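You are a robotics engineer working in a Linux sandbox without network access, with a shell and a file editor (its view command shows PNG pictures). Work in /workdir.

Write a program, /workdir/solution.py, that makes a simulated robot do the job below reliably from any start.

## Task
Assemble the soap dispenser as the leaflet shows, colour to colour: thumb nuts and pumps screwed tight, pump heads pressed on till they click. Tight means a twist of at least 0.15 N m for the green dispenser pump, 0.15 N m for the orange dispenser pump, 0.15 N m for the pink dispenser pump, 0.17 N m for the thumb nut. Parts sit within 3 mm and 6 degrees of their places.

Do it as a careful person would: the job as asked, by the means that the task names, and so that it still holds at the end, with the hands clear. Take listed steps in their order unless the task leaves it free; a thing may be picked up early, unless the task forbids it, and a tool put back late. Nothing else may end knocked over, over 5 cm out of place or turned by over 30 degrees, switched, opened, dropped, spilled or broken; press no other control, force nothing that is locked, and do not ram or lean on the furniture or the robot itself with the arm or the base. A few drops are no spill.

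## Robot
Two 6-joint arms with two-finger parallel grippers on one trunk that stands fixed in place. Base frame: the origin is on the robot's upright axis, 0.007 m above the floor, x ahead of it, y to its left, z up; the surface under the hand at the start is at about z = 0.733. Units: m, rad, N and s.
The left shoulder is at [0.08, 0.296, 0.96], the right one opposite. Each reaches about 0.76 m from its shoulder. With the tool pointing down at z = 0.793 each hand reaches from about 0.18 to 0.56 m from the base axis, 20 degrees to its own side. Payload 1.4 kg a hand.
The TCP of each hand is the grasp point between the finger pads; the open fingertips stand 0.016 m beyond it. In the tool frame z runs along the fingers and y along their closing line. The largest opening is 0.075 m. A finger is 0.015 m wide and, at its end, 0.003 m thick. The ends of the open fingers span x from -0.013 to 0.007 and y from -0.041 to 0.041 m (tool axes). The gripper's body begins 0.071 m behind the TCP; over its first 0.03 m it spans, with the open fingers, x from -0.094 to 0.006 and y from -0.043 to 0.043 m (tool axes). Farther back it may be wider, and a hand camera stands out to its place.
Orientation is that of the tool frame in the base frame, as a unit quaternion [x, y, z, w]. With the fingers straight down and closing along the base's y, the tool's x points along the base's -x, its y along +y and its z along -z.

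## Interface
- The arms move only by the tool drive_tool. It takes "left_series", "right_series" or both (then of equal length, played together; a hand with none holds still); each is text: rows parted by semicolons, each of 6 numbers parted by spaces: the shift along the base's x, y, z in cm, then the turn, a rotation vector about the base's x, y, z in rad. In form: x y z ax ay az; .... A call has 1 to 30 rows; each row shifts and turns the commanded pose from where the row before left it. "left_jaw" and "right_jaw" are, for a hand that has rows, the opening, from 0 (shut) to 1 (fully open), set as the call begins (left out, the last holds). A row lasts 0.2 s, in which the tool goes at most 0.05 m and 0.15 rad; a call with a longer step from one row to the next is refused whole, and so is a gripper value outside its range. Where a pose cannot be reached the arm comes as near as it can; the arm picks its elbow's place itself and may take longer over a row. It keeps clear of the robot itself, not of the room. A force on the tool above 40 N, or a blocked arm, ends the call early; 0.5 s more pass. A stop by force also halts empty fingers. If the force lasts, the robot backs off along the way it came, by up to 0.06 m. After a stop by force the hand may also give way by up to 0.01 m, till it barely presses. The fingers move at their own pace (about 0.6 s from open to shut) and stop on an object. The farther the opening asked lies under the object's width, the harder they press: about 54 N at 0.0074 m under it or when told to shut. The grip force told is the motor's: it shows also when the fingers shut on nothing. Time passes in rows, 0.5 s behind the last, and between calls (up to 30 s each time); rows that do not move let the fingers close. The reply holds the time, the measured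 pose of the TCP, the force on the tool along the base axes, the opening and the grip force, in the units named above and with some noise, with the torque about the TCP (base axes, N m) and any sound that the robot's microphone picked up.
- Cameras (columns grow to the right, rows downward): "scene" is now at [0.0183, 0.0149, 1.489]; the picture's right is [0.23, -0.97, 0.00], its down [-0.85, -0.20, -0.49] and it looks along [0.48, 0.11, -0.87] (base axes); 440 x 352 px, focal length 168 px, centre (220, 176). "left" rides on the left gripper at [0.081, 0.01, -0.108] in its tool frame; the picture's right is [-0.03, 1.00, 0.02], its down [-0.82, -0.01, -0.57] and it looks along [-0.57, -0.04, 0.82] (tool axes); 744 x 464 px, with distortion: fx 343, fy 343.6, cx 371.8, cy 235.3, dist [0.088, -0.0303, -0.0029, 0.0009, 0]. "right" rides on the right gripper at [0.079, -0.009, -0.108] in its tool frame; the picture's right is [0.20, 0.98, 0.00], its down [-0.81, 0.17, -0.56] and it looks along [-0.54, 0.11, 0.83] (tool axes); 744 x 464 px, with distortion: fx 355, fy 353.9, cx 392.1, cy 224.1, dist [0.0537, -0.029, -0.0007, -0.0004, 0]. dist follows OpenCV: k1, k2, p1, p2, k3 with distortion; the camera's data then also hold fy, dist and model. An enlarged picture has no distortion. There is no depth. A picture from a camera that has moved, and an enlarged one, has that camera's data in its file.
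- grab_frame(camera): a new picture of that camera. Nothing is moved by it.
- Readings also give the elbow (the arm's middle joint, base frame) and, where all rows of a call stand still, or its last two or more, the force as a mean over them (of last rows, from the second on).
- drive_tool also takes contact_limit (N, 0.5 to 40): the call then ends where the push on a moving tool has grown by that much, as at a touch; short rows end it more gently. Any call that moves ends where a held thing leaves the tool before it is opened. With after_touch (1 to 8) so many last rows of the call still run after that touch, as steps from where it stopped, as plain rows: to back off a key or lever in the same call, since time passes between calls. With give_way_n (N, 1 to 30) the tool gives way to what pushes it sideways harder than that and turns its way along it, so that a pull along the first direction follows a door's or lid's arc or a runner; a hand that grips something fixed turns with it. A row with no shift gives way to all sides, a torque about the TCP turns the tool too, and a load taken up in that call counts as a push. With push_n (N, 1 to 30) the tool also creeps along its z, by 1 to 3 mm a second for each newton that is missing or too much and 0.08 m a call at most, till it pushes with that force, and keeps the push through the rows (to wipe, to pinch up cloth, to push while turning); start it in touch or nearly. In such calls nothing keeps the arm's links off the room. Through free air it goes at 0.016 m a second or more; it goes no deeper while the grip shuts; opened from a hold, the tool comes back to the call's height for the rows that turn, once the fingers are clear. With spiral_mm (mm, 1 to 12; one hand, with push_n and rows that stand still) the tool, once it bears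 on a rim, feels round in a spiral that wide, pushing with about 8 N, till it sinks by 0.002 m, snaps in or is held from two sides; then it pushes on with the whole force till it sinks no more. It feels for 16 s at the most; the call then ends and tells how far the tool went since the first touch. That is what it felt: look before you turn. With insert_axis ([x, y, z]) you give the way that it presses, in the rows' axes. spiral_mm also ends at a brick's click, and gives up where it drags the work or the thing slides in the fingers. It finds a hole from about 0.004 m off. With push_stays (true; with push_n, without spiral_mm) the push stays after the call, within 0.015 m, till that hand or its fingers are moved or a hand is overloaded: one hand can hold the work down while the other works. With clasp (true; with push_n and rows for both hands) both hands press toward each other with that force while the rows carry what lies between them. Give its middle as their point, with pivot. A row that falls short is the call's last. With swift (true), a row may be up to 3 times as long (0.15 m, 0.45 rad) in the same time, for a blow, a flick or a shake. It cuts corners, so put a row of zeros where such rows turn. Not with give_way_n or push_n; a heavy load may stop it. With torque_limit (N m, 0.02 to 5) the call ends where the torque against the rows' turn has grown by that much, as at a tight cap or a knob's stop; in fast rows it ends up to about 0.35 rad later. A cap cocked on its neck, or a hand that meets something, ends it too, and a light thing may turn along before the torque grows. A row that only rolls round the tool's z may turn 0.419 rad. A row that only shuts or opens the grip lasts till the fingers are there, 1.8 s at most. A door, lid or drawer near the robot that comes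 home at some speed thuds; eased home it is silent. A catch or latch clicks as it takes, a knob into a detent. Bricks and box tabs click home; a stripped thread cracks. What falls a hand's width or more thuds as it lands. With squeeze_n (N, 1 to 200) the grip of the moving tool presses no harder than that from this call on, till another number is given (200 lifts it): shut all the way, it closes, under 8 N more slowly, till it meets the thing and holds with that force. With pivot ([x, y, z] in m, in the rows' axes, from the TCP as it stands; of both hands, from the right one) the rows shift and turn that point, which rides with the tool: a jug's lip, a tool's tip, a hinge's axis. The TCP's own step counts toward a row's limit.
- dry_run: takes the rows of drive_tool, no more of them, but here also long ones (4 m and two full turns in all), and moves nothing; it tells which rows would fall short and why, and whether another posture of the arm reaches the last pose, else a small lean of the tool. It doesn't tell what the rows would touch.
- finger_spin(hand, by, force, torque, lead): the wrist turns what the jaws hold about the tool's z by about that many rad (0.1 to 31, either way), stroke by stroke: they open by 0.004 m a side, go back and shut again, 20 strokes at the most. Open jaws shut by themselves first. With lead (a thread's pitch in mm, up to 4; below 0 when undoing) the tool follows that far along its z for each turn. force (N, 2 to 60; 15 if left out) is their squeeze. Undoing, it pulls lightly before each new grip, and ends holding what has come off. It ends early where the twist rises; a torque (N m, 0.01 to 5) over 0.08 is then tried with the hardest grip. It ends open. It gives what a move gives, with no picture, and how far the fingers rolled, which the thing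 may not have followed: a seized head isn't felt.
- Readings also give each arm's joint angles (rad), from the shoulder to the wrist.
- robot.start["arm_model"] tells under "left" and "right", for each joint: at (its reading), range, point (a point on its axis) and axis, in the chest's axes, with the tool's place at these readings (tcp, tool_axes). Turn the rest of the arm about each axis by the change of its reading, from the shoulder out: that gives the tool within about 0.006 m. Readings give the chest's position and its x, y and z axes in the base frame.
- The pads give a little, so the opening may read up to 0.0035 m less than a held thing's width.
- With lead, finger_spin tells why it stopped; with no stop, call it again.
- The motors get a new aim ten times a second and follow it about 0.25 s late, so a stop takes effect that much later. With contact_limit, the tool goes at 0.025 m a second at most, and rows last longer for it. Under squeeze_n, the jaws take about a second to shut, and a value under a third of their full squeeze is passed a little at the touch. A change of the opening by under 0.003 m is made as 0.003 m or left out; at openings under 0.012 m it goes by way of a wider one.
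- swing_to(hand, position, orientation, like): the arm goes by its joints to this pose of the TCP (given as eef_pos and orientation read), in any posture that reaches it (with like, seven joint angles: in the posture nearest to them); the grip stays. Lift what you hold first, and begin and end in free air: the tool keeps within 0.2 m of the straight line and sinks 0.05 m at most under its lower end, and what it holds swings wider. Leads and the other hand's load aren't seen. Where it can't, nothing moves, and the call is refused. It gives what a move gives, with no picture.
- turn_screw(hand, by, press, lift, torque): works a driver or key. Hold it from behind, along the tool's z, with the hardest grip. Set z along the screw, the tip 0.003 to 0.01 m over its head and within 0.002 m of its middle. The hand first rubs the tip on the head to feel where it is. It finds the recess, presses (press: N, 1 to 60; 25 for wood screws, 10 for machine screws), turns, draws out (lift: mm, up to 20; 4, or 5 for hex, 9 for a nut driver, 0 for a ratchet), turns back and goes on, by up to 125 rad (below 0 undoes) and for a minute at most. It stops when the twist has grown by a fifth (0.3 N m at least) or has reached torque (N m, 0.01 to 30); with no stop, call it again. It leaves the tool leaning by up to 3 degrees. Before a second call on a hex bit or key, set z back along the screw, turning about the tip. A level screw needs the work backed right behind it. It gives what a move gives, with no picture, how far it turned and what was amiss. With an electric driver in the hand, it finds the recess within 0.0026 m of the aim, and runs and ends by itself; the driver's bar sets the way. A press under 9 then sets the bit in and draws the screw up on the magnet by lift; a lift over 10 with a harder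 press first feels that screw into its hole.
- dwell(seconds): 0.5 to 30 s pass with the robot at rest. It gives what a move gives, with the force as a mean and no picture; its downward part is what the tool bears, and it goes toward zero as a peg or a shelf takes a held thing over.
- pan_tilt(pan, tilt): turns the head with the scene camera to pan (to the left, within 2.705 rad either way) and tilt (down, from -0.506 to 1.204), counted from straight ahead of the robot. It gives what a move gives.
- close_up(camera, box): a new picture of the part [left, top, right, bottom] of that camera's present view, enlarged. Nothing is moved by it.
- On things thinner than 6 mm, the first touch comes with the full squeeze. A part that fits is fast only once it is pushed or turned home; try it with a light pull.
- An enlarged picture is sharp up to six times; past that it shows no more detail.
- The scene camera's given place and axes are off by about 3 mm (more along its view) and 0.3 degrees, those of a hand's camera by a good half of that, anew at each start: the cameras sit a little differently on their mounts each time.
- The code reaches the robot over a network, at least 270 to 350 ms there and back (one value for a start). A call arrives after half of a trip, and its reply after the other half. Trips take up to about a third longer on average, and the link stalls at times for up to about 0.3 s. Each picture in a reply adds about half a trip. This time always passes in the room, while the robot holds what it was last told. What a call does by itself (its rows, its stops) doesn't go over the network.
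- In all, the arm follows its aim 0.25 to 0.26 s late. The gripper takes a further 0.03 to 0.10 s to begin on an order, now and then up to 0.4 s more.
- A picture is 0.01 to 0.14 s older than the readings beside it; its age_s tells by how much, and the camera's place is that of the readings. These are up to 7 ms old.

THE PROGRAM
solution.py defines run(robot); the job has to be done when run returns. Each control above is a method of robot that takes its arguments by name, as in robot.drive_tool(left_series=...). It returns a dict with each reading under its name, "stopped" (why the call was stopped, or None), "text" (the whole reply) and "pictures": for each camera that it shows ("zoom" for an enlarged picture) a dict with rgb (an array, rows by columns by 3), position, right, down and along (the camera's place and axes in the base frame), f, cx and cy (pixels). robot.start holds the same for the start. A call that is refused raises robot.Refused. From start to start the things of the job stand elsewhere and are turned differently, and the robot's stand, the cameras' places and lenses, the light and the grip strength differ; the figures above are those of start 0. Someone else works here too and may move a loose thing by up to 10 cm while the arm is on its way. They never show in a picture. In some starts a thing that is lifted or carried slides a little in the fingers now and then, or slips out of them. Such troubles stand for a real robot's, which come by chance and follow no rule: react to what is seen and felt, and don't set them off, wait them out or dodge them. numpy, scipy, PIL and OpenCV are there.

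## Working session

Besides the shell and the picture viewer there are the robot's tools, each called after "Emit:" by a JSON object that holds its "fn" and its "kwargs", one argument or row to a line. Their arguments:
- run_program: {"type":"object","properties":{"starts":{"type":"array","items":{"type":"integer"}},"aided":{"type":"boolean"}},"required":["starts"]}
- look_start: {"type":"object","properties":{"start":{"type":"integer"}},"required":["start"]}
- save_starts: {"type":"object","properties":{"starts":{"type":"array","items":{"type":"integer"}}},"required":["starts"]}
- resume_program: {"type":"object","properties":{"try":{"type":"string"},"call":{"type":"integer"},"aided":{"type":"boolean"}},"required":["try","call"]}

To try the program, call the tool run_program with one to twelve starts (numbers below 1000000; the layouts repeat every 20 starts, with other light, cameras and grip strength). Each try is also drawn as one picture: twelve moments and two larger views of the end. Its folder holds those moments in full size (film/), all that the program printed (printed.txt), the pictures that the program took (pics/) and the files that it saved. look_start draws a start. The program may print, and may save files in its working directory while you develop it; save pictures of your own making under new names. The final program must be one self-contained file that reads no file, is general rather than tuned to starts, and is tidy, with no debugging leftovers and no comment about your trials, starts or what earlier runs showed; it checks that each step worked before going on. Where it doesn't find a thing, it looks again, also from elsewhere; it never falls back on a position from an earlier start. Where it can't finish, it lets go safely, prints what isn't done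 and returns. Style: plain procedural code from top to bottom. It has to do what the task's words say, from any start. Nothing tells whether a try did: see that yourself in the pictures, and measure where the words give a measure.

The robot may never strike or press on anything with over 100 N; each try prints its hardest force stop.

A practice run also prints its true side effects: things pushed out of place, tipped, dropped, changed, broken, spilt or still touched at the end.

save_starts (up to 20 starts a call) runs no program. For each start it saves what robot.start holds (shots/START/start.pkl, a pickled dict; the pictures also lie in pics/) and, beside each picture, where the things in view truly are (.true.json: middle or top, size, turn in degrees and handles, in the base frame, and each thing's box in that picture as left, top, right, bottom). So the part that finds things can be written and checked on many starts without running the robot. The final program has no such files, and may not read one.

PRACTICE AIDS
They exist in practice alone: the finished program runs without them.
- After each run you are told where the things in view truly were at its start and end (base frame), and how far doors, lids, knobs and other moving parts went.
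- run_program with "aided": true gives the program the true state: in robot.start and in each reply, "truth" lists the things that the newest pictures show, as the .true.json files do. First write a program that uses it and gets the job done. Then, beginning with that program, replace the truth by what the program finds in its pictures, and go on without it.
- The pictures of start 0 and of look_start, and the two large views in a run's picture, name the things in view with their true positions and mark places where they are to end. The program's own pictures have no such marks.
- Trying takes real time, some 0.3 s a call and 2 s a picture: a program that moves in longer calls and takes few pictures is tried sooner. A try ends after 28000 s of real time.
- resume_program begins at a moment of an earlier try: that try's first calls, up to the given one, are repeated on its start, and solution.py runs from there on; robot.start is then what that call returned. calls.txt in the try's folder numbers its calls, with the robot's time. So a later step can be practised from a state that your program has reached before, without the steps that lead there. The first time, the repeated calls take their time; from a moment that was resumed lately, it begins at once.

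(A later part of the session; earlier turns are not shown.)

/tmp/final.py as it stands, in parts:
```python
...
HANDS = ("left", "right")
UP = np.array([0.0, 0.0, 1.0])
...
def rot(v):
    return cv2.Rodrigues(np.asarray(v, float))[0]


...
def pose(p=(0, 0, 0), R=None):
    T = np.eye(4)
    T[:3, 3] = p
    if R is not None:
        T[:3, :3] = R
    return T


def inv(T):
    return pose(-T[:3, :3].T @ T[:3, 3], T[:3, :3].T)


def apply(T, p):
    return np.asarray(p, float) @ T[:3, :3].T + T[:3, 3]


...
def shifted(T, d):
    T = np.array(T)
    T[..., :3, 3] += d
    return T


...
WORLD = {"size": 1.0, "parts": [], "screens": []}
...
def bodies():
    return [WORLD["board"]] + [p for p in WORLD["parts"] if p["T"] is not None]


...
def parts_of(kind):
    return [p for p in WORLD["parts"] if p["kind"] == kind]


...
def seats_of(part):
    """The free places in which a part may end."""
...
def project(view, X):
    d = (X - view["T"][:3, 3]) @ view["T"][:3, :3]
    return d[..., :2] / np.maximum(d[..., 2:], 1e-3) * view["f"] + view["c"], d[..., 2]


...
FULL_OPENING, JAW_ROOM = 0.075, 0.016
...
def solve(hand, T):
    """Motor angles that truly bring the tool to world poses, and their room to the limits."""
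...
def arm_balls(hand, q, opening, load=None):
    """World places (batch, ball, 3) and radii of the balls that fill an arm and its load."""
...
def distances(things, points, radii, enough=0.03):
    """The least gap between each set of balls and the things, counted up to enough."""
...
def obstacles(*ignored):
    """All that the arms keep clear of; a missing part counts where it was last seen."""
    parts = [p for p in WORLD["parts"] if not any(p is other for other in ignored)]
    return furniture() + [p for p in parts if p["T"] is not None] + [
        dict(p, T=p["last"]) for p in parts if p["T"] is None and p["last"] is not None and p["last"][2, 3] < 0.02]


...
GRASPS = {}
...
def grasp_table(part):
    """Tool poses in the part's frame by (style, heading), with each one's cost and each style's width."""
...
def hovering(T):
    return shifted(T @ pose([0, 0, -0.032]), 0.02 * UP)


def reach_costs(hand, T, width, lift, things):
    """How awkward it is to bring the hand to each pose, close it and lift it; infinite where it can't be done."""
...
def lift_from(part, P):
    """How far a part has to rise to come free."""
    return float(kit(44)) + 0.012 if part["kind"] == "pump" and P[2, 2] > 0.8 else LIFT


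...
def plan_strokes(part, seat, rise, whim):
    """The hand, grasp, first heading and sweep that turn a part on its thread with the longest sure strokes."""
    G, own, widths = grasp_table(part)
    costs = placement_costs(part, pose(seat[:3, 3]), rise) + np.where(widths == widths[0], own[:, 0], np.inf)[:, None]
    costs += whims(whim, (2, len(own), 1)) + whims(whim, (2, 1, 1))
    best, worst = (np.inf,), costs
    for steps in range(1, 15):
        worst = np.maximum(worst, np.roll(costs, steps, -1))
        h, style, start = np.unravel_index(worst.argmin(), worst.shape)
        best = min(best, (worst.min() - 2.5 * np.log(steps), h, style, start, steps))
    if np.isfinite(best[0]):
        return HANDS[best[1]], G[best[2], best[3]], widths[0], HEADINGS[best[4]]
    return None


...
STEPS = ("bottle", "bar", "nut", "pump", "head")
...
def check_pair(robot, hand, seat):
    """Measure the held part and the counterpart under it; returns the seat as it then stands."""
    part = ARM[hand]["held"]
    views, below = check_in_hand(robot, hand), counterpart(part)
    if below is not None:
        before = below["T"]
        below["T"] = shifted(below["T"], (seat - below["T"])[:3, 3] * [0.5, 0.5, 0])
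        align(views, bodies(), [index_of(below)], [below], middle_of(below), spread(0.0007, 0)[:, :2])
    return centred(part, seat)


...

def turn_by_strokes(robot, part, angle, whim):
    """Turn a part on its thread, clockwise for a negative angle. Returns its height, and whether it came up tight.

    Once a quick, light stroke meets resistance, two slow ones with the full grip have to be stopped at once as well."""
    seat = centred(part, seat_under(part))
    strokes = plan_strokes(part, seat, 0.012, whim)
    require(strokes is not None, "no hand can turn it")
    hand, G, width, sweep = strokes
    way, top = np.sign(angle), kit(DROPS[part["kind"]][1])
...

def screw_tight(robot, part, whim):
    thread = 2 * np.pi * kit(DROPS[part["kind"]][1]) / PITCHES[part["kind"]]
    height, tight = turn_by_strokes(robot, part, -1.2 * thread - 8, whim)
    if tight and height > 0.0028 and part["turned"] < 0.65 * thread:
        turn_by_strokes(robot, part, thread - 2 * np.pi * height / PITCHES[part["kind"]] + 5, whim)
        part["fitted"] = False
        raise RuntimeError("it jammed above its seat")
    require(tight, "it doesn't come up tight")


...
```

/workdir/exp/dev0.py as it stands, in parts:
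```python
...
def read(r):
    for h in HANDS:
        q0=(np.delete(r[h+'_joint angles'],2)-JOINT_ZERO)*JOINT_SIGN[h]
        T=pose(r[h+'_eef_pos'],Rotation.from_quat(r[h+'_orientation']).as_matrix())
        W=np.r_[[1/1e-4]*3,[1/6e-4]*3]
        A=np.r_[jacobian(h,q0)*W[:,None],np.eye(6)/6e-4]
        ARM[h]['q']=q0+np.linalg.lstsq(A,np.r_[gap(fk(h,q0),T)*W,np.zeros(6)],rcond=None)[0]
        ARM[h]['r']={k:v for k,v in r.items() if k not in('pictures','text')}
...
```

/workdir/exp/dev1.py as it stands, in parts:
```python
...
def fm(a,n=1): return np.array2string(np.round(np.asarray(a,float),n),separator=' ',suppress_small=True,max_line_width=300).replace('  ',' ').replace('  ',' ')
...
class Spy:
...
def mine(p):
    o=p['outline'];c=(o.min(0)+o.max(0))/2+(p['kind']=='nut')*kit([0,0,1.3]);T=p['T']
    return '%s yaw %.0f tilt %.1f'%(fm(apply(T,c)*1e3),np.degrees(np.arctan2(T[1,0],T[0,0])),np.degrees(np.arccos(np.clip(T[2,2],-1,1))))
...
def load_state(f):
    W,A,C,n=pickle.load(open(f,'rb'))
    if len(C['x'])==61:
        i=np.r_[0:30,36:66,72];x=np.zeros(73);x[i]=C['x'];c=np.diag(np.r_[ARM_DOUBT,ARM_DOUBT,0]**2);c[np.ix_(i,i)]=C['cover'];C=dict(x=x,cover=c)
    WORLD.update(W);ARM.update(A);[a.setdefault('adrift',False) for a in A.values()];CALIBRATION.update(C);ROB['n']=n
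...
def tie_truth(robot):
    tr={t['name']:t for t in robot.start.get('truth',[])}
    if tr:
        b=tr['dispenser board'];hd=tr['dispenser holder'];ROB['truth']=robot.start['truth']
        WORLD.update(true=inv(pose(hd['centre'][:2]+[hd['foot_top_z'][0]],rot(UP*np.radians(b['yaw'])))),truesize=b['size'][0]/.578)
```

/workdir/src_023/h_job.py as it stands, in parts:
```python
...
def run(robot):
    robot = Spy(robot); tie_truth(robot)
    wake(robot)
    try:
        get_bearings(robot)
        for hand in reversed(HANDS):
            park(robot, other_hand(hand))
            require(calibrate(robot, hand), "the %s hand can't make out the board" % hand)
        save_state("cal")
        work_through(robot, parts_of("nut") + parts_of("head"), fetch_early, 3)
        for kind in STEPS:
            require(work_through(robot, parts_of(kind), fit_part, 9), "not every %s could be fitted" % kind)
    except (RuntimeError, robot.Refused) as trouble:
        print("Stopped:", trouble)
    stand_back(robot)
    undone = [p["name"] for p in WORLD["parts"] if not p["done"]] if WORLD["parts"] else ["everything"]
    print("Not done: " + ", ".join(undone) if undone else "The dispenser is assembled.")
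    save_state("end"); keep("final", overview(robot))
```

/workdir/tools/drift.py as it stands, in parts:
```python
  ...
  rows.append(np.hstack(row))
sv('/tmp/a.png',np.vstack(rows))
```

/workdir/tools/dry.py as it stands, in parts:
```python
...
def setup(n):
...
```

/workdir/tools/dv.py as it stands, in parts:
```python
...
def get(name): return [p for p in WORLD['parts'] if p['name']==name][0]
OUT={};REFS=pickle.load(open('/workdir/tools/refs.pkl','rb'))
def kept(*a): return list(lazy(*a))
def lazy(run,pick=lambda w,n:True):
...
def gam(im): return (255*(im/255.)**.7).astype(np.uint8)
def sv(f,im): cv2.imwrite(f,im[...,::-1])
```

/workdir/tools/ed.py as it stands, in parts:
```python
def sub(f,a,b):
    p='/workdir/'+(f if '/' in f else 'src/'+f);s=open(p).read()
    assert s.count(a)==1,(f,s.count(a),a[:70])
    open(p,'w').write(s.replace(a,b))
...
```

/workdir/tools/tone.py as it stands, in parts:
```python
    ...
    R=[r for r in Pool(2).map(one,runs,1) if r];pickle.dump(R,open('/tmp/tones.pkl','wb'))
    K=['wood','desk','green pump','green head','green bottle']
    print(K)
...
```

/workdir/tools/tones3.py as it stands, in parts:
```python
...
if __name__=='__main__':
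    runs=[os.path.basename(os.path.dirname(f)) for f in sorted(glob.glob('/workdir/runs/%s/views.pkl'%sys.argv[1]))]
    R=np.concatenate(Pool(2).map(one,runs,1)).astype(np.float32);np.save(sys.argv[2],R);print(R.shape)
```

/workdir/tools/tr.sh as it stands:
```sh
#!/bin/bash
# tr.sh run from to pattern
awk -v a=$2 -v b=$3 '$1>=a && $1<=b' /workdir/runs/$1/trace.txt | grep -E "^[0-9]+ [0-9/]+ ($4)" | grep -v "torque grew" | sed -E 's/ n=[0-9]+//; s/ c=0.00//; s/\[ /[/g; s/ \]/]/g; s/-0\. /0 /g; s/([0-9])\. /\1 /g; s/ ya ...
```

```bash
cd /workdir/tools; ./tr.sh 022_start310 0 9999 'plan green pump|do green pump|TROUBLE' 150;./tr.sh 023_start419 0 9999 'plan orange pump' 150; cat > /tmp/x.py <<'EOF'
import sys;sys.path.insert(0,'/workdir/tools')
from dry import *
def study(p):
    G,own,W=grasp_table(p);things=obstacles(p);rows=[]
    for hand in HANDS:
      for w in np.unique(W):
        ch=(W==w)[:,None]&np.isfinite(own);T=p['T']@G[ch];o=own[ch]
        q,room=solve(hand,T);r2=solve(hand,shifted(T,lift_from(p,p['T'])*UP))[1];r3=solve(hand,hovering(T))[1];k=(room>-.05)&(T[:,2,2]<-.15)
        if not k.any(): continue
        a=distances(things,*arm_balls(hand,q[k],w+JAW_ROOM));b=distances(things,*arm_balls(hand,q[k],w));c=reach_costs(hand,T[k],w,lift_from(p,p['T']),things)
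        rows+=[(min(x,y,r/10,(s+.02)/10,(u+.02)/10),hand,w*1e3,np.degrees(np.arctan2(-t[2,0],-t[2,2])),r,s,u,x*1e3,y*1e3,oo,cc) for x,y,r,s,u,oo,t,cc in zip(a,b,room[k],r2[k],r3[k],o[k],T[k],c)]
    for r in sorted(rows,reverse=True)[:5]: print(r[1],fm(r[2:],2))
setup(10)
for p in WORLD['parts']:
    if STEPS.index(p['kind'])<3: p.update(T=seats_of(p)[0],fitted=True)
for p in WORLD['parts']:
    if not p['fitted']: print(p['name'],mine(p))
study(get('green pump'))
import os
f=[f for f in os.listdir('/workdir/runs/022_start310') if 'fit_nut0' in f][0];load_state('/workdir/runs/022_start310/'+f);GRASPS.clear();study(get('green pump'))
EOF
python3 /tmp/x.py
```

```text
555 plan green pump 1.11 0.93 0.14
555 do green pump right True lean 40 [-62.6 0 83.2] y45 t0.0
641 plan orange pump 0.74 0.21 0.39
664 plan orange pump 0.76 0.21 0.39
887 plan orange pump 1.09 0.24 0.17
910 plan orange pump 1.42 1 0.08
green pump [234.4 41.3 14.4] yaw 127 tilt 90.0
orange pump [211.5 -52.4 46.8] yaw -0 tilt 0.0
pink pump [ 211.5 -129. 46.8] yaw -0 tilt 0.0
green head [26.4 68.2 10.1] yaw 27 tilt 0.0
pink head [-59.5 68.5 10.1] yaw -160 tilt 0.0
right [ 7.67 19.99 0.34 0.42 0.52 -3.99 -3.8 5.31 inf]
right [ 7.67 19.99 0.32 0.4 0.52 -4.82 -3.07 5.15 inf]
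right [ 7.67 19.99 0.29 0.38 0.52 -5.55 -2.34 5.15 inf]
right [28.75 30. 0.53 0.5 0.68 -5.77 -4.4 0.87 inf]
right [28.75 40. 0.97 0.98 1.14 -5.82 -4.01 2.16 inf]
right [ 7.58 70.01 0.85 1.01 0.87 17.07 17.07 5.14 0.39]
right [ 7.58 70. 0.49 0.49 0.45 17.03 17.03 5.27 0.39]
right [ 7.58 70.01 0.85 1.01 0.87 16.75 18.08 5.14 0.39]
right [ 7.58 70. 0.49 0.49 0.45 16.72 18.42 5.27 0.39]
right [ 7.58 70.01 0.84 1.01 0.86 16.48 18.66 5.14 0.39]
```

```bash
cd /workdir/tools && python3 - <<'EOF'
from ed import *
import re
sub('h_job.py','''        before = below["T"]
''','''        before = below["T"]  # dev
''')
sub('h_job.py','''    robot = Spy(robot); tie_truth(robot)
''','''    robot = Spy(robot); tie_truth(robot)  # dev
''')
s=open('/workdir/src/h_job.py').read()
a=s.index('def turn_by_strokes');b=s.index('def screw_tight')
s=s[:a]+re.sub(r'\bsweep\b','arc',s[a:b])+s[b:]
open('/workdir/src/h_job.py','w').write(s)
sub('e_plan.py','The hand, grasp, first heading and sweep that turn','The hand, grasp, width and arc that turn')
s=open('/workdir/src/c_vis.py').read()
s=re.sub(r'(?<![a-z] )(?<!\()\bbodies\b(?!\')|(?<=in )bodies\b|(?<=\()bodies(?=[,)+]| \+)','scene',s)
open('/workdir/src/c_vis.py','w').write(s)
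EOF
grep -n "bodies\|scene" ../src/c_vis.py | cut -c1-140; python3 final.py; cd ..; cat src/*.py exp/dev1.py > solution.py; rm -rf src_024; cp -r src src_024; cd tools; (python3 reg.py '019_start10*' | cut -c1-100 &  python3 dry.py 6 | tail -2; wait)
```

```text
40:def cast(scene, view, uv):
45:    for i, body in enumerate(scene):
129:def expected_edges(view, scene, wanted, spacing=5):
130:    """Visible edge points of the wanted bodies, with the paints to either side of them."""
133:        T = scene[i]["T"]
135:        sharp, local, tangent, kind = contour(bodies[i]["shape"], eye, spacing * np.linalg.norm(eye) / view["f"])
143:    seen, who, paint, face = (a.reshape(3, -1) for a in cast(scene + WORLD["screens"], view, sides))
149:def placed(edges, scene):
150:    T = np.array([b["T"] for b in scene])[edges["owner"]]
216:def align(views, scene, wanted, moving, pivot, root, coarse=1.0):
217:    """Nudge the moving things (bodies or a view) until the wanted bodies' edges lie on the pictured ones.
227:            edges = expected_edges(view, scene, wanted, 9 if width and len(wanted) > 1 else 4)
229:                X = placed(edges, scene)
unused globals set()
2420 lines; longest 135
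The dispenser is assembled.
  watch b2.4 b2.9 b2.3 b1.8 n1.7 n6.1 p4.9 p1.6 p1.7 h1.9 h4.8 h4.5 calls 576 37smultiprocessing.pool.RemoteTraceback: 
"""
Traceback (most recent call last):
  File "/workdir/tools/reg.py", line 22, in one
    recognise(V,p);e,s=err(p);n+=1
    ~~~~~~~~~^^^^^
  File "<string>", line 1750, in recognise
  File "<string>", line 1750, in <genexpr>
  File "<string>", line 1727, in judge
  File "<string>", line 501, in align
  File "<string>", line 409, in expected_edges
TypeError: 'function' object is not subscriptable
"""

The above exception was the direct cause of the following exception:

Traceback (most recent call last):
  File "/workdir/tools/reg.py", line 27, in <module>
    R=Pool(2).map(one,runs,1);print(sum(r[0] for r in R),'checked');print('\n'.join(l for r in R for l in r[1]))
TypeError: 'function' object is not subscriptable
```

```bash
cd /workdir && sed -i 's/contour(bodies\[i\]/contour(scene[i]/' src/c_vis.py && cat src/*.py exp/dev1.py > solution.py; rm -rf src_024; cp -r src src_024; cd tools; cat neg.py | head -30; python3 reg.py '019_start10*' | cut -c1-100; timeout 450 python3 nutt.py '023_start40*' | tail -12 | cut -c1-200
```

```text
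# positives / negatives for confirm()
import sys
from cv import *
import collections
rng=np.random.default_rng(0);R=collections.defaultdict(list)
for run in sys.argv[1:]:
    for w,V,W in kept(run,lambda w,n:w.startswith('confirm')):
        WORLD.update(W);p=part_of(w,W,V);T0=p['T'];weigh_pixels(V[0],p)
        for k in range(5 if p['kind']=='nut' else 2):
            a=rng.uniform(0,6.3);d=(2.2*min(p['radius'],.025) if k else 0)*np.array([np.cos(a),np.sin(a),0])
            p['T']=shifted(T0,d)
            f=align(V[-1:],bodies(),[index_of(p)],[p],middle_of(p),resting_doubt(p,.0015,2))
            if f['count']>25: R[p['kind'],k>0].append((f['found'],f['score'],coverage(V[0],p)))
for k in sorted(R):
    a=np.array(R[k]);print(k,len(a),*[n+fm(np.percentile(a[:,i],[0,10,50,90,100]),2) for i,n in enumerate(('found','score','cov'))])
66 checked
102 11 survey nut sure=0 [ 0.5 111.4 -3.2] yaw 0 tilt 0.0 TRUE [ -0. 110.4 -2. ] yaw 1 tilt 90
109 227 pink b pink bottle sure=0 [69.8 0.5 48.9] yaw -3 tilt 0.0 TRUE [65.3 -2.7 54. ] yaw -1 tilt 
109 280 pink b pink bottle sure=0 [72.8 -1.3 48.8] yaw -3 tilt 0.0 TRUE [65.3 -2.7 54. ] yaw -1 tilt
401/233n 1.30 0.28 | 401/365n 1.05 0.28
402/37n 0.97 0.47 | 402/41n 0.88 0.12 | 402/223n 0.90 0.22 | 402/378n 1.29 0.25
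405/212n 1.21 0.41 | 405/347n 0.78 0.00 | 405/393n 0.75 0.00
406/191n 1.38 0.42 | 406/326n 0.76 0.00
409/37n 1.00 0.08 | 409/62n 0.96 0.09 | 409/94n 0.84 0.24 | 409/373n 1.25 0.33 | 409/482n 0.91 0.22
```

Emit:
{"fn": "run_program", "kwargs": {
  "starts": [500,502,507,511,512,513,515,516],
  "aided": true
}}

```text
start 500: the program ran to its end; ended at 1473 s after 893 calls; force stops 0; side effects: none; picture: runs/024_start500/film.png
truly, at the start (base frame, m): green dispenser bottle middle [0.414, 0.238, 0.797], turned -46.0 degrees; orange dispenser bottle middle [0.271, 0.32, 0.797], turned 109.0 degrees; pink dispenser bottle middle [0.209, 0.133, 0.797], turned 55.0 degrees; lock bar middle [0.383, 0.05, 0.763], turned 139.0 degrees; green dispenser pump middle [0.578, -0.067, 0.797], turned 50.0 degrees; green pump head middle [0.52, 0.16, 0.757], turned 173.0 degrees; orange dispenser pump middle [0.632, -0.006, 0.797], turned -49.0 degrees; orange pump head middle [0.217, 0.063, 0.757], turned -154.0 degrees; pink dispenser pump middle [0.524, -0.129, 0.797], turned 37.0 degrees; pink pump head middle [0.362, -0.085, 0.757], turned -27.0 degrees; thumb nut middle [0.236, 0.203, 0.755], turned -117.0 degrees; thumb nut middle [0.426, -0.109, 0.755], turned -128.0 degrees; dispenser holder middle [0.447, 0.123, 0.798], turned -41.0 degrees; dispenser board middle [0.41, 0.081, 0.767], turned -41.0 degrees; dispenser leaflet middle [0.565, 0.351, 0.866], turned -44.0 degrees; yellow t-shirt middle [0.229, 0.533, 0.761], its own corners (two of the hem, then the upper outer ends) [[0.174, 0.497, 0.735], [0.259, 0.461, 0.735], [0.299, 0.466, 0.734], [0.139, 0.554, 0.734]], the middle of its top edge [0.311, 0.594, 0.735], 20% lying open
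truly, at the end (base frame, m): green dispenser bottle middle [0.396, 0.168, 0.801], turned -44.0 degrees; orange dispenser bottle middle [0.446, 0.123, 0.801], turned 138.0 degrees; pink dispenser bottle middle [0.497, 0.078, 0.801], turned 136.0 degrees; lock bar middle [0.446, 0.122, 0.836], turned 139.0 degrees; green dispenser pump middle [0.396, 0.168, 0.835], turned -38.0 degrees; green pump head middle [0.39, 0.161, 0.874], turned -41.0 degrees; orange dispenser pump middle [0.446, 0.123, 0.835], turned -159.0 degrees; orange pump head middle [0.44, 0.116, 0.874], turned -41.0 degrees; pink dispenser pump middle [0.497, 0.078, 0.836], turned -126.0 degrees; pink pump head middle [0.491, 0.072, 0.874], turned -41.0 degrees; thumb nut middle [0.355, 0.204, 0.848], turned -47.0 degrees; thumb nut middle [0.538, 0.042, 0.848], turned 31.0 degrees; yellow t-shirt middle [0.229, 0.533, 0.761], its own corners (two of the hem, then the upper outer ends) [[0.174, 0.497, 0.735], [0.259, 0.461, 0.735], [0.299, 0.466, 0.734], [0.139, 0.554, 0.734]], the middle of its top edge [0.311, 0.594, 0.735], 20% lying open
truly, parts that move: lock of locker twenty-six turns from 0 (shut) to 90 (open) degrees: 70.8 at the start, 70.8 to 70.8 on the way, 70.8 at the end
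The dispenser is assembled.

start 502: the program ran to its end; ended at 1646 s after 994 calls; force stops 0; side effects: none; picture: runs/024_start502/film.png
truly, at the start (base frame, m): green dispenser bottle middle [0.397, 0.272, 0.814], turned 87.0 degrees; orange dispenser bottle middle [0.334, 0.14, 0.814], turned 79.0 degrees; pink dispenser bottle middle [0.394, 0.181, 0.814], turned 152.0 degrees; lock bar middle [0.416, -0.041, 0.779], turned 128.0 degrees; green dispenser pump middle [0.651, -0.143, 0.813], turned -173.0 degrees; green pump head middle [0.263, 0.18, 0.773], turned -71.0 degrees; orange dispenser pump middle [0.522, -0.243, 0.813], turned -94.0 degrees; orange pump head middle [0.328, -0.014, 0.773], turned -3.0 degrees; pink dispenser pump middle [0.586, -0.193, 0.813], turned -168.0 degrees; pink pump head middle [0.302, -0.073, 0.773], turned 23.0 degrees; thumb nut middle [0.579, 0.087, 0.761], turned -51.0 degrees; thumb nut middle [0.419, -0.181, 0.771], turned 148.0 degrees; dispenser holder middle [0.492, 0.019, 0.815], turned -52.0 degrees; dispenser board middle [0.448, -0.016, 0.784], turned -52.0 degrees; yellow t-shirt middle [0.354, 0.462, 0.777], its own corners (two of the hem, then the upper outer ends) [[0.293, 0.437, 0.751], [0.37, 0.386, 0.751], [0.41, 0.383, 0.751], [0.269, 0.499, 0.751]], the middle of its top edge [0.445, 0.507, 0.751], 20% lying open; dispenser leaflet middle [0.711, 0.159, 0.882], turned -57.0 degrees
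truly, at the end (base frame, m): green dispenser bottle middle [0.451, 0.071, 0.818], turned 128.0 degrees; orange dispenser bottle middle [0.493, 0.018, 0.818], turned 126.0 degrees; pink dispenser bottle middle [0.534, -0.035, 0.818], turned 126.0 degrees; lock bar middle [0.493, 0.019, 0.853], turned 128.0 degrees; green dispenser pump middle [0.451, 0.071, 0.852], turned 92.0 degrees; green pump head middle [0.444, 0.066, 0.891], turned -51.0 degrees; orange dispenser pump middle [0.493, 0.018, 0.852], turned 151.0 degrees; orange pump head middle [0.486, 0.013, 0.891], turned -52.0 degrees; pink dispenser pump middle [0.534, -0.035, 0.852], turned 153.0 degrees; pink pump head middle [0.527, -0.041, 0.891], turned -52.0 degrees; thumb nut middle [0.418, 0.115, 0.865], turned 126.0 degrees; thumb nut middle [0.568, -0.079, 0.865], turned -141.0 degrees; yellow t-shirt middle [0.354, 0.462, 0.777], its own corners (two of the hem, then the upper outer ends) [[0.293, 0.437, 0.751], [0.37, 0.386, 0.751], [0.41, 0.383, 0.751], [0.269, 0.499, 0.751]], the middle of its top edge [0.445, 0.507, 0.751], 20% lying open; lock of locker twenty-six middle [0.144, 0.611, 0.791], turned to 16.9 degrees (shut 0.0, open 90.0)
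truly, parts that move: lock of locker twenty-six turns from 0 (shut) to 90 (open) degrees: 16.9 at the start, 16.9 to 16.9 on the way, 16.9 at the end
Trouble with the nut: stopped in row 6 (left hand): the held thing left the tool; the commanded pose is now the measured one
The dispenser is assembled.

start 507: the program ran to its end; ended at 1828 s after 1065 calls; force stops 0; side effects: none; picture: runs/024_start507/film.png
truly, at the start (base frame, m): green dispenser bottle middle [0.519, 0.159, 0.797], turned 104.0 degrees; orange dispenser bottle middle [0.35, 0.206, 0.797], turned 102.0 degrees; pink dispenser bottle middle [0.275, 0.184, 0.797], turned -17.0 degrees; lock bar middle [0.471, -0.016, 0.763], turned 138.0 degrees; green dispenser pump middle [0.709, -0.091, 0.797], turned 171.0 degrees; green pump head middle [0.332, -0.028, 0.757], turned 11.0 degrees; orange dispenser pump middle [0.595, -0.208, 0.797], turned -121.0 degrees; orange pump head middle [0.355, 0.255, 0.757], turned 97.0 degrees; pink dispenser pump middle [0.652, -0.15, 0.797], turned -97.0 degrees; pink pump head middle [0.604, 0.086, 0.757], turned -145.0 degrees; thumb nut middle [0.433, -0.106, 0.755], turned 86.0 degrees; thumb nut middle [0.481, -0.159, 0.755], turned 71.0 degrees; dispenser holder middle [0.531, 0.047, 0.799], turned -44.0 degrees; dispenser board middle [0.491, 0.007, 0.767], turned -44.0 degrees; yellow t-shirt middle [0.334, 0.468, 0.761], its own corners (two of the hem, then the upper outer ends) [[0.278, 0.435, 0.735], [0.36, 0.395, 0.735], [0.401, 0.397, 0.734], [0.245, 0.494, 0.734]], the middle of its top edge [0.419, 0.524, 0.735], 20% lying open; dispenser leaflet middle [0.655, 0.311, 0.866], turned -35.0 degrees
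truly, at the end (base frame, m): green dispenser bottle middle [0.482, 0.095, 0.802], turned 134.0 degrees; orange dispenser bottle middle [0.53, 0.048, 0.802], turned 134.0 degrees; pink dispenser bottle middle [0.578, 0.001, 0.802], turned -45.0 degrees; lock bar middle [0.53, 0.049, 0.836], turned 136.0 degrees; green dispenser pump middle [0.482, 0.095, 0.836], turned -111.0 degrees; green pump head middle [0.476, 0.088, 0.875], turned -45.0 degrees; orange dispenser pump middle [0.53, 0.048, 0.836], turned -164.0 degrees; orange pump head middle [0.524, 0.042, 0.875], turned -44.0 degrees; pink dispenser pump middle [0.578, 0.001, 0.836], turned -123.0 degrees; pink pump head middle [0.572, -0.005, 0.874], turned -44.0 degrees; thumb nut middle [0.443, 0.134, 0.848], turned -96.0 degrees; thumb nut middle [0.617, -0.038, 0.848], turned 0.0 degrees; yellow t-shirt middle [0.334, 0.468, 0.761], its own corners (two of the hem, then the upper outer ends) [[0.278, 0.435, 0.735], [0.36, 0.395, 0.735], [0.401, 0.397, 0.734], [0.245, 0.494, 0.734]], the middle of its top edge [0.419, 0.524, 0.735], 20% lying open; lock of locker twenty-six middle [0.106, 0.587, 0.775], turned to 59.4 degrees (shut 0.0, open 90.0); key of locker twenty-six middle [0.093, 0.575, 0.775], turned -48.0 degrees
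truly, parts that move: lock of locker twenty-six turns from 0 (shut) to 90 (open) degrees: 59.4 at the start, 59.4 to 59.4 on the way, 59.4 at the end
The dispenser is assembled.

start 511: the program ran to its end; ended at 1716 s after 996 calls; force stops 0; side effects: none; picture: runs/024_start511/film.png
truly, at the start (base frame, m): green dispenser bottle middle [0.397, -0.064, 0.809], turned -10.0 degrees; orange dispenser bottle middle [0.229, 0.061, 0.809], turned 46.0 degrees; pink dispenser bottle middle [0.428, 0.275, 0.809], turned -34.0 degrees; lock bar middle [0.486, -0.007, 0.775], turned 137.0 degrees; green dispenser pump middle [0.619, -0.194, 0.809], turned 135.0 degrees; green pump head middle [0.355, -0.018, 0.769], turned -48.0 degrees; orange dispenser pump middle [0.724, -0.07, 0.809], turned -25.0 degrees; orange pump head middle [0.368, 0.181, 0.769], turned 4.0 degrees; pink dispenser pump middle [0.671, -0.132, 0.809], turned -25.0 degrees; pink pump head middle [0.328, 0.262, 0.769], turned -112.0 degrees; thumb nut middle [0.545, 0.125, 0.767], turned 153.0 degrees; thumb nut middle [0.568, -0.205, 0.767], turned -31.0 degrees; dispenser holder middle [0.537, 0.056, 0.81], turned -40.0 degrees; dispenser board middle [0.5, 0.013, 0.779], turned -40.0 degrees; yellow t-shirt middle [0.312, 0.462, 0.773], its own corners (two of the hem, then the upper outer ends) [[0.257, 0.426, 0.747], [0.342, 0.391, 0.747], [0.383, 0.397, 0.746], [0.221, 0.482, 0.746]], the middle of its top edge [0.392, 0.525, 0.747], 20% lying open; dispenser leaflet middle [0.678, 0.285, 0.878], turned -41.0 degrees
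truly, at the end (base frame, m): green dispenser bottle middle [0.485, 0.1, 0.814], turned -43.0 degrees; orange dispenser bottle middle [0.536, 0.057, 0.814], turned 138.0 degrees; pink dispenser bottle middle [0.587, 0.012, 0.814], turned -42.0 degrees; lock bar middle [0.537, 0.057, 0.848], turned 139.0 degrees; green dispenser pump middle [0.485, 0.1, 0.848], turned -7.0 degrees; green pump head middle [0.479, 0.094, 0.886], turned -40.0 degrees; orange dispenser pump middle [0.536, 0.057, 0.848], turned 145.0 degrees; orange pump head middle [0.531, 0.05, 0.887], turned -40.0 degrees; pink dispenser pump middle [0.587, 0.012, 0.848], turned 117.0 degrees; pink pump head middle [0.581, 0.006, 0.886], turned -41.0 degrees; thumb nut middle [0.443, 0.136, 0.86], turned -173.0 degrees; thumb nut middle [0.629, -0.023, 0.86], turned 10.0 degrees; yellow t-shirt middle [0.312, 0.462, 0.773], its own corners (two of the hem, then the upper outer ends) [[0.257, 0.426, 0.747], [0.342, 0.391, 0.747], [0.383, 0.397, 0.746], [0.221, 0.482, 0.746]], the middle of its top edge [0.392, 0.525, 0.747], 20% lying open
truly, parts that move: lock of locker twenty-six turns from 0 (shut) to 90 (open) degrees: 5.6 at the start, 5.6 to 5.6 on the way, 5.6 at the end
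The dispenser is assembled.

start 512: the program ran to its end; ended at 1597 s after 931 calls; force stops 0; side effects: none; picture: runs/024_start512/film.png
truly, at the start (base frame, m): green dispenser bottle middle [0.348, 0.407, 0.81], turned -72.0 degrees; orange dispenser bottle middle [0.278, 0.335, 0.81], turned 54.0 degrees; pink dispenser bottle middle [0.22, 0.273, 0.81], turned -120.0 degrees; lock bar middle [0.445, 0.093, 0.776], turned 138.0 degrees; green dispenser pump middle [0.58, -0.071, 0.81], turned -39.0 degrees; green pump head middle [0.288, 0.099, 0.77], turned 58.0 degrees; orange dispenser pump middle [0.683, 0.056, 0.81], turned -46.0 degrees; orange pump head middle [0.388, 0.031, 0.77], turned -77.0 degrees; pink dispenser pump middle [0.631, -0.008, 0.81], turned 2.0 degrees; pink pump head middle [0.215, 0.167, 0.77], turned 86.0 degrees; thumb nut middle [0.46, -0.052, 0.767], turned 138.0 degrees; thumb nut middle [0.504, -0.05, 0.767], turned 153.0 degrees; dispenser holder middle [0.493, 0.178, 0.811], turned -39.0 degrees; yellow t-shirt middle [0.26, 0.579, 0.774], its own corners (two of the hem, then the upper outer ends) [[0.207, 0.542, 0.748], [0.292, 0.509, 0.748], [0.332, 0.515, 0.747], [0.169, 0.597, 0.747]], the middle of its top edge [0.34, 0.643, 0.748], 20% lying open; dispenser board middle [0.457, 0.134, 0.78], turned -39.0 degrees; dispenser leaflet middle [0.692, 0.286, 0.879], turned -39.0 degrees
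truly, at the end (base frame, m): green dispenser bottle middle [0.441, 0.221, 0.814], turned -41.0 degrees; orange dispenser bottle middle [0.493, 0.178, 0.814], turned -41.0 degrees; pink dispenser bottle middle [0.545, 0.135, 0.814], turned 139.0 degrees; lock bar middle [0.491, 0.178, 0.849], turned 141.0 degrees; green dispenser pump middle [0.441, 0.221, 0.848], turned -22.0 degrees; green pump head middle [0.435, 0.214, 0.887], turned -39.0 degrees; orange dispenser pump middle [0.493, 0.178, 0.848], turned -70.0 degrees; orange pump head middle [0.487, 0.171, 0.887], turned -39.0 degrees; pink dispenser pump middle [0.545, 0.135, 0.848], turned -55.0 degrees; pink pump head middle [0.539, 0.128, 0.887], turned -39.0 degrees; thumb nut middle [0.398, 0.256, 0.861], turned -113.0 degrees; thumb nut middle [0.587, 0.1, 0.861], turned -8.0 degrees; yellow t-shirt middle [0.26, 0.579, 0.774], its own corners (two of the hem, then the upper outer ends) [[0.207, 0.542, 0.748], [0.292, 0.509, 0.748], [0.332, 0.515, 0.747], [0.169, 0.597, 0.747]], the middle of its top edge [0.34, 0.643, 0.748], 20% lying open
truly, parts that move: lock of locker twenty-six turns from 0 (shut) to 90 (open) degrees: 66.3 at the start, 66.3 to 66.3 on the way, 66.3 at the end
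Trouble with the pink bottle: stopped in row 5 (left hand): the held thing left the tool; the commanded pose is now the measured one
The dispenser is assembled.

start 513: the program ran to its end; ended at 1618 s after 981 calls; force stops 0; side effects: none; picture: runs/024_start513/film.png
truly, at the start (base frame, m): green dispenser bottle middle [0.307, 0.284, 0.807], turned -139.0 degrees; orange dispenser bottle middle [0.265, 0.165, 0.807], turned -153.0 degrees; pink dispenser bottle middle [0.517, 0.178, 0.807], turned 167.0 degrees; lock bar middle [0.447, 0.008, 0.772], turned 140.0 degrees; green dispenser pump middle [0.646, -0.104, 0.806], turned 25.0 degrees; green pump head middle [0.33, 0.223, 0.766], turned 172.0 degrees; orange dispenser pump middle [0.593, -0.167, 0.806], turned -5.0 degrees; orange pump head middle [0.354, -0.045, 0.766], turned -98.0 degrees; pink dispenser pump middle [0.698, -0.042, 0.806], turned -40.0 degrees; pink pump head middle [0.403, -0.06, 0.766], turned -156.0 degrees; thumb nut middle [0.681, 0.048, 0.764], turned -51.0 degrees; dispenser holder middle [0.509, 0.083, 0.808], turned -40.0 degrees; dispenser board middle [0.473, 0.04, 0.776], turned -40.0 degrees; yellow t-shirt middle [0.281, 0.487, 0.77], its own corners (two of the hem, then the upper outer ends) [[0.227, 0.45, 0.744], [0.312, 0.416, 0.744], [0.353, 0.422, 0.743], [0.19, 0.506, 0.743]], the middle of its top edge [0.361, 0.55, 0.744], 20% lying open
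truly, at the end (base frame, m): green dispenser bottle middle [0.457, 0.126, 0.811], turned 138.0 degrees; orange dispenser bottle middle [0.509, 0.083, 0.811], turned 138.0 degrees; pink dispenser bottle middle [0.56, 0.04, 0.811], turned 138.0 degrees; lock bar middle [0.507, 0.083, 0.845], turned 140.0 degrees; green dispenser pump middle [0.457, 0.126, 0.845], turned -158.0 degrees; green pump head middle [0.452, 0.12, 0.884], turned -39.0 degrees; orange dispenser pump middle [0.509, 0.083, 0.845], turned -98.0 degrees; orange pump head middle [0.503, 0.077, 0.884], turned -40.0 degrees; pink dispenser pump middle [0.56, 0.04, 0.845], turned 169.0 degrees; pink pump head middle [0.555, 0.033, 0.884], turned -36.0 degrees; thumb nut middle [0.415, 0.162, 0.858], turned 32.0 degrees; thumb nut middle [0.603, 0.004, 0.858], turned 92.0 degrees; yellow t-shirt middle [0.281, 0.487, 0.77], its own corners (two of the hem, then the upper outer ends) [[0.227, 0.45, 0.744], [0.312, 0.416, 0.744], [0.353, 0.422, 0.743], [0.19, 0.506, 0.743]], the middle of its top edge [0.361, 0.55, 0.744], 20% lying open
truly, parts that move: lock of locker twenty-six turns from 0 (shut) to 90 (open) degrees: 86 at the start, 86 to 86 on the way, 86 at the end
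The dispenser is assembled.

start 515: the program ran to its end; ended at 1841 s after 1096 calls; force stops 0; side effects: none; picture: runs/024_start515/film.png
truly, at the start (base frame, m): green dispenser bottle middle [0.38, 0.264, 0.8], turned 14.0 degrees; orange dispenser bottle middle [0.372, 0.379, 0.8], turned 63.0 degrees; pink dispenser bottle middle [0.476, 0.325, 0.8], turned -165.0 degrees; lock bar middle [0.461, 0.101, 0.767], turned -47.0 degrees; green dispenser pump middle [0.635, -0.03, 0.799], turned 25.0 degrees; green pump head middle [0.604, 0.201, 0.762], turned 69.0 degrees; orange dispenser pump middle [0.577, -0.083, 0.799], turned -79.0 degrees; orange pump head middle [0.263, 0.228, 0.762], turned 20.0 degrees; pink dispenser pump middle [0.692, 0.022, 0.799], turned 8.0 degrees; pink pump head middle [0.275, 0.159, 0.762], turned -100.0 degrees; thumb nut middle [0.454, -0.067, 0.752], turned 154.0 degrees; thumb nut middle [0.652, 0.109, 0.759], turned 88.0 degrees; dispenser holder middle [0.529, 0.163, 0.801], turned -47.0 degrees; dispenser board middle [0.49, 0.127, 0.771], turned -47.0 degrees; yellow t-shirt middle [0.358, 0.596, 0.767], its own corners (two of the hem, then the upper outer ends) [[0.299, 0.566, 0.74], [0.379, 0.521, 0.74], [0.42, 0.522, 0.74], [0.27, 0.626, 0.74]], the middle of its top edge [0.445, 0.648, 0.74], 20% lying open
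truly, at the end (base frame, m): green dispenser bottle middle [0.485, 0.211, 0.804], turned -49.0 degrees; orange dispenser bottle middle [0.528, 0.163, 0.804], turned 131.0 degrees; pink dispenser bottle middle [0.572, 0.116, 0.804], turned -49.0 degrees; lock bar middle [0.526, 0.164, 0.837], turned -47.0 degrees; green pump head middle [0.478, 0.205, 0.873], turned -47.0 degrees; orange dispenser pump middle [0.528, 0.163, 0.836], turned 119.0 degrees; orange pump head middle [0.522, 0.158, 0.873], turned -47.0 degrees; pink dispenser pump middle [0.572, 0.116, 0.836], turned 178.0 degrees; pink pump head middle [0.566, 0.111, 0.874], turned -47.0 degrees; thumb nut middle [0.607, 0.077, 0.849], turned 21.0 degrees; thumb nut middle [0.449, 0.249, 0.849], turned 24.0 degrees; yellow t-shirt middle [0.358, 0.596, 0.767], its own corners (two of the hem, then the upper outer ends) [[0.299, 0.566, 0.74], [0.379, 0.521, 0.74], [0.42, 0.522, 0.74], [0.27, 0.626, 0.74]], the middle of its top edge [0.445, 0.648, 0.74], 20% lying open
truly, parts that move: lock of locker twenty-six turns from 0 (shut) to 90 (open) degrees: 46.9 at the start, 46.9 to 46.9 on the way, 46.9 at the end
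The dispenser is assembled.

start 516: the program ran to its end; ended at 1858 s after 1138 calls; force stops 0; side effects: none; picture: runs/024_start516/film.png
truly, at the start (base frame, m): green dispenser bottle middle [0.312, 0.282, 0.807], turned 84.0 degrees; orange dispenser bottle middle [0.434, 0.359, 0.807], turned 86.0 degrees; pink dispenser bottle middle [0.632, 0.121, 0.807], turned 159.0 degrees; lock bar middle [0.475, 0.049, 0.775], turned -43.0 degrees; green dispenser pump middle [0.566, -0.132, 0.807], turned -50.0 degrees; green pump head middle [0.294, 0.07, 0.757], turned 161.0 degrees; orange dispenser pump middle [0.683, -0.033, 0.807], turned 137.0 degrees; orange pump head middle [0.27, 0.207, 0.77], turned 145.0 degrees; pink dispenser pump middle [0.625, -0.083, 0.807], turned 149.0 degrees; pink pump head middle [0.47, 0.297, 0.77], turned 149.0 degrees; thumb nut middle [0.432, -0.049, 0.767], turned 4.0 degrees; thumb nut middle [0.598, -0.053, 0.767], turned 154.0 degrees; dispenser holder middle [0.529, 0.112, 0.808], turned -50.0 degrees; dispenser board middle [0.489, 0.078, 0.779], turned -50.0 degrees; yellow t-shirt middle [0.377, 0.552, 0.775], its own corners (two of the hem, then the upper outer ends) [[0.317, 0.525, 0.749], [0.396, 0.477, 0.749], [0.436, 0.476, 0.748], [0.291, 0.587, 0.748]], the middle of its top edge [0.467, 0.6, 0.749], 20% lying open
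truly, at the end (base frame, m): green dispenser bottle middle [0.49, 0.161, 0.811], turned -51.0 degrees; orange dispenser bottle middle [0.529, 0.112, 0.811], turned 128.0 degrees; pink dispenser bottle middle [0.57, 0.063, 0.811], turned 128.0 degrees; lock bar middle [0.53, 0.111, 0.844], turned -50.0 degrees; green dispenser pump middle [0.49, 0.161, 0.843], turned -15.0 degrees; green pump head middle [0.483, 0.155, 0.88], turned -50.0 degrees; orange dispenser pump middle [0.529, 0.112, 0.843], turned 65.0 degrees; orange pump head middle [0.523, 0.107, 0.88], turned -50.0 degrees; pink dispenser pump middle [0.57, 0.063, 0.843], turned 92.0 degrees; pink pump head middle [0.564, 0.058, 0.88], turned -50.0 degrees; thumb nut middle [0.603, 0.024, 0.855], turned -155.0 degrees; thumb nut middle [0.456, 0.2, 0.855], turned 152.0 degrees; yellow t-shirt middle [0.377, 0.552, 0.775], its own corners (two of the hem, then the upper outer ends) [[0.317, 0.525, 0.749], [0.396, 0.477, 0.749], [0.436, 0.476, 0.748], [0.291, 0.587, 0.748]], the middle of its top edge [0.467, 0.6, 0.749], 20% lying open; lock of locker twenty-six middle [0.161, 0.694, 0.788], turned to 20.6 degrees (shut 0.0, open 90.0)
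truly, parts that move: lock of locker twenty-six turns from 0 (shut) to 90 (open) degrees: 20.6 at the start, 20.6 to 20.6 on the way, 20.6 at the end
The dispenser is assembled.
```

```bash
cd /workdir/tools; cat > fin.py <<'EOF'
import sys,os
from dv import *
ims=[]
for f in sorted(glob.glob('/workdir/runs/%s/views.pkl'%sys.argv[1])):
    run=os.path.basename(os.path.dirname(f))
    for w,V,W in lazy(run,lambda w,n:w=='final'):
        WORLD.update(W);v=V[0];u=project(v,np.array([0,0,.07]))[0]
        im=cv2.getRectSubPix(gam(v['rgb']),(460,340),(float(u[0]),float(u[1])));cv2.putText(im,run[9:],(4,16),0,.6,(255,255,0));ims.append(im)
        tr={t['name']:t for t in W['truth']}
        if not tr: continue
        H=tr['dispenser holder'];M=inv(pose(H['centre'],rot(UP*np.radians(H['yaw']))))
        N=[apply(M,t['centre'])[:2]*1e3 for t in W['truth'] if 'nut' in t['name']]
        print(run[9:],'holder',fm(apply(W['true'],H['centre'])[:2]*1e3),'bar',fm(apply(M,tr['lock bar']['centre'])[:2]*1e3),'nuts',fm(np.mean(N,0)),'mine',fm([p['T'][:2,3]*1e3 for p in parts_of('bar')][0]),'heads',[round(t['yaw']-H['yaw']) for t in W['truth'] if 'head' in t['name']])
while len(ims)%4: ims.append(ims[0]*0)
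sv('/tmp/a.png',np.vstack([np.hstack(ims[i:i+4]) for i in range(len(ims)-8,len(ims),4)]))
EOF
python3 fin.py '02[234]_*'; ./tr.sh 024_start513 930 9999 'do |engaged|press|held|SAID|peck' 130 | tail -22
```

```text
303 holder [-0.7 -0.7] bar [1.3 1.5] nuts [0.3 0.4] mine [-0.1 0.9] heads [0, 0, -2]
304 holder [-0.7 -0.7] bar [0.7 0.7] nuts [0.4 0.3] mine [-0.9 0.4] heads [1, 0, -2]
306 holder [0. 0.] bar [1.4 0.1] nuts [ -53.5 -111.8] mine [-1.9 -0.4] heads [135, 111, -120]
308 holder [0. 0.] bar [0.7 0.7] nuts [-0.4 -0.3] mine [0.4 0.3] heads [0, 1, 0]
309 holder [-1.4 0.1] bar [0.8 0.6] nuts [28.6 18. ] mine [-0.5 -0.2] heads [-113, -107, 57]
310 holder [-0.7 -0.8] bar [-1.4 -0.1] nuts [-0.4 0.3] mine [-1.1 0.3] heads [0, 0, 1]
315 holder [ -76.8 -111.6] bar [ -1.4 -34.9] nuts [ -0.2 -46.4] mine [-0.6 -0.7] heads [-8, -67, -26]
317 holder [ 0.7 -0.7] bar [-1.4 -1.4] nuts [-0.3 0.4] mine [-0.4 -0.1] heads [2, 6, 0]
401 holder [0. 0.] bar [1.4 1.4] nuts [0. 0.] mine [-1. -0.1] heads [-1, -2, 0]
402 holder [-0.6 -0.8] bar [-1.4 -0.2] nuts [0.7 0.1] mine [-0.1 0.6] heads [-19, 49, 75]
405 holder [0. 0.] bar [1.4 0.1] nuts [ 0.4 -0.3] mine [-1.3 -0.3] heads [1, 1, 0]
406 holder [0. 0.] bar [2.1 0.9] nuts [ 0. -0.] mine [-0.5 -0.1] heads [1, 1, 0]
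409 holder [-0.8 -0.6] bar [-1.4 0.1] nuts [ 0. -0.] mine [-0.9 -0.2] heads [0, 1, 1]
414 holder [-0. 0.] bar [0.6 0.8] nuts [-0.7 -0.1] mine [-1.1 -0.9] heads [0, 0, 0]
418 holder [0. 0.] bar [1.4 0.1] nuts [0.7 0.1] mine [ 0.8 -0.2] heads [1, -1, 0]
419 holder [ 0.7 -0.7] bar [ 0. -0.] nuts [-0.4 0.3] mine [0.9 0.9] heads [0, 0, 0]
500 holder [-0.8 -0.7] bar [ 0.7 -0.7] nuts [0.4 0.3] mine [-0.7 -0.2] heads [1, 1, 1]
502 holder [1.4 0.2] bar [-0.8 0.6] nuts [-0. 0.] mine [-1.4 -0.5] heads [1, 0, 0]
507 holder [-1.4 0. ] bar [-0.7 0.7] nuts [-0. -0.] mine [-1.1 -0.6] heads [0, 1, 1]
511 holder [-0.8 -0.6] bar [0.1 1.4] nuts [-0.3 0.4] mine [ 0.1 -0.1] heads [1, 1, 0]
512 holder [0. 0.] bar [-1.5 -1.3] nuts [-0.4 -0.3] mine [0.2 0.5] heads [1, 1, 1]
513 holder [0. 0.] bar [-1.5 -1.3] nuts [-0. 0.] mine [-1.5 -0.2] heads [1, 0, 4]
515 holder [-0.7 -0.7] bar [-2.1 -0.8] nuts [-0. -0.] mine [-1.3 -0.5] heads [0, 0, 0]
516 holder [0. 0.] bar [1.4 0.1] nuts [0.3 0.4] mine [-1.3 1. ] heads [0, 0, 0]
931 do orange head left True lean 30 [0 -8.6 127.3] y0 t0.0
945 held orange head f=0.77 s=0.39 [0.6 -0.3 0.2][-0.3 0.5 -0.4] at [-38.4 -193.8 41.9] y-57 t1.0 TRUE [-37.3 -192.9 42.6] y-58 t1
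945 held orange head f=0.78 s=0.40 [0.7 -0.3 0.][-0.3 0.5 -0.4] at [-38.6 -193.8 42.] y-57 t1.1 TRUE [-37.3 -192.9 42.6] y-58 t1
952 held orange head f=0.58 s=0.29 [0.4 0 -0.5][0.5 0.2 0.7] at [-1 -8.4 152.9] y-1 t0.3 TRUE [-0.7 -8.4 151.6] y0 t0
952 held orange head f=0.57 s=0.29 [0.4 0 -0.5][0.5 0.3 0.7] at [-1 -8.4 152.9] y-1 t0.4 TRUE [-0.7 -8.4 151.6] y0 t0
956 held orange head f=0.75 s=0.36 [-0.4 0 0.5][-0.3 -0.3 -0.4] at [-0.4 -8.9 143.2] y0 t0.5 TRUE [-0.7 -8.4 142.7] y1 t1
956 held orange head f=0.74 s=0.36 [-0.4 0 0.5][-0.3 -0.3 -0.4] at [-0.4 -8.9 143.2] y0 t0.5 TRUE [-0.7 -8.4 142.7] y1 t1
957 peck 0 [0 0.] [-0.3 -1.8 9.4][0.1 -0.2 -0.1] F [2.2 1.4 4.3] [-0.07 0.1 0.01] dq [-4 9 -4 20 -18 -5.] open 21.3 grip 58.9
960 held orange head f=0.74 s=0.37 [-0.1 0 0.1][0 0 -0.1] at [-0.6 -9.6 136.9] y0 t0.3 TRUE [-0.9 -9.8 135.7] y0 t1
960 held orange head f=0.74 s=0.37 [-0.1 0 0.1][0 0 -0.1] at [-0.6 -9.6 136.9] y0 t0.3 TRUE [-0.9 -9.8 135.7] y0 t1
960 engaged? [-0.4 -0.7 9.6][0.1 -0.3 0.1]
961 press 6 [-0.2 0.7 6.9][0.1 -0.5 0.2] F [2.6 0.9 5.4] [-0.02 0.12 0.02] dq [-5 35 9 42 -22 -2.] open 21.3 grip 59.4
962 press 9 [-0.3 0.8 6.3][0.2 -0.4 0.2] F [1.5 1.2 5.8] [-0.01 -0.09 -0.] dq [-3 51 20 55 -33 -2.] open 21.3 grip 59.2
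963 press 12 [-0.4 0.8 5.5][0.1 -0.4 0.3] F [0.2 1.1 7.4] [0 -0.05 -0.01] dq [-1 66 31 67 -43 -0.] open 21.3 grip 58.7
964 press 15 [-0.4 0.9 5.][0.2 -0.4 0.3] F [0.2 1.3 12.8] [0.02 -0.07 0.02] dq [-3 84 39 84 -54 -3.] open 21.3 grip 58.4
965 press 18 [-1.4 0.6 3.9][0.1 0 0.3] F [-3 0.3 14.7] [0.02 -0.22 0.03] dq [-4 97 54 88 -64 -3.] open 21.3 grip 59.3
966 SAID heard: snap
966 press 21 [-1.7 0.8 0.3][0 0.4 0.3] F [1.1 1 16.1] [0.06 -0.08 0.02] dq [-2 106 66 102 -77 -3.] open 21.3 grip 59.
```

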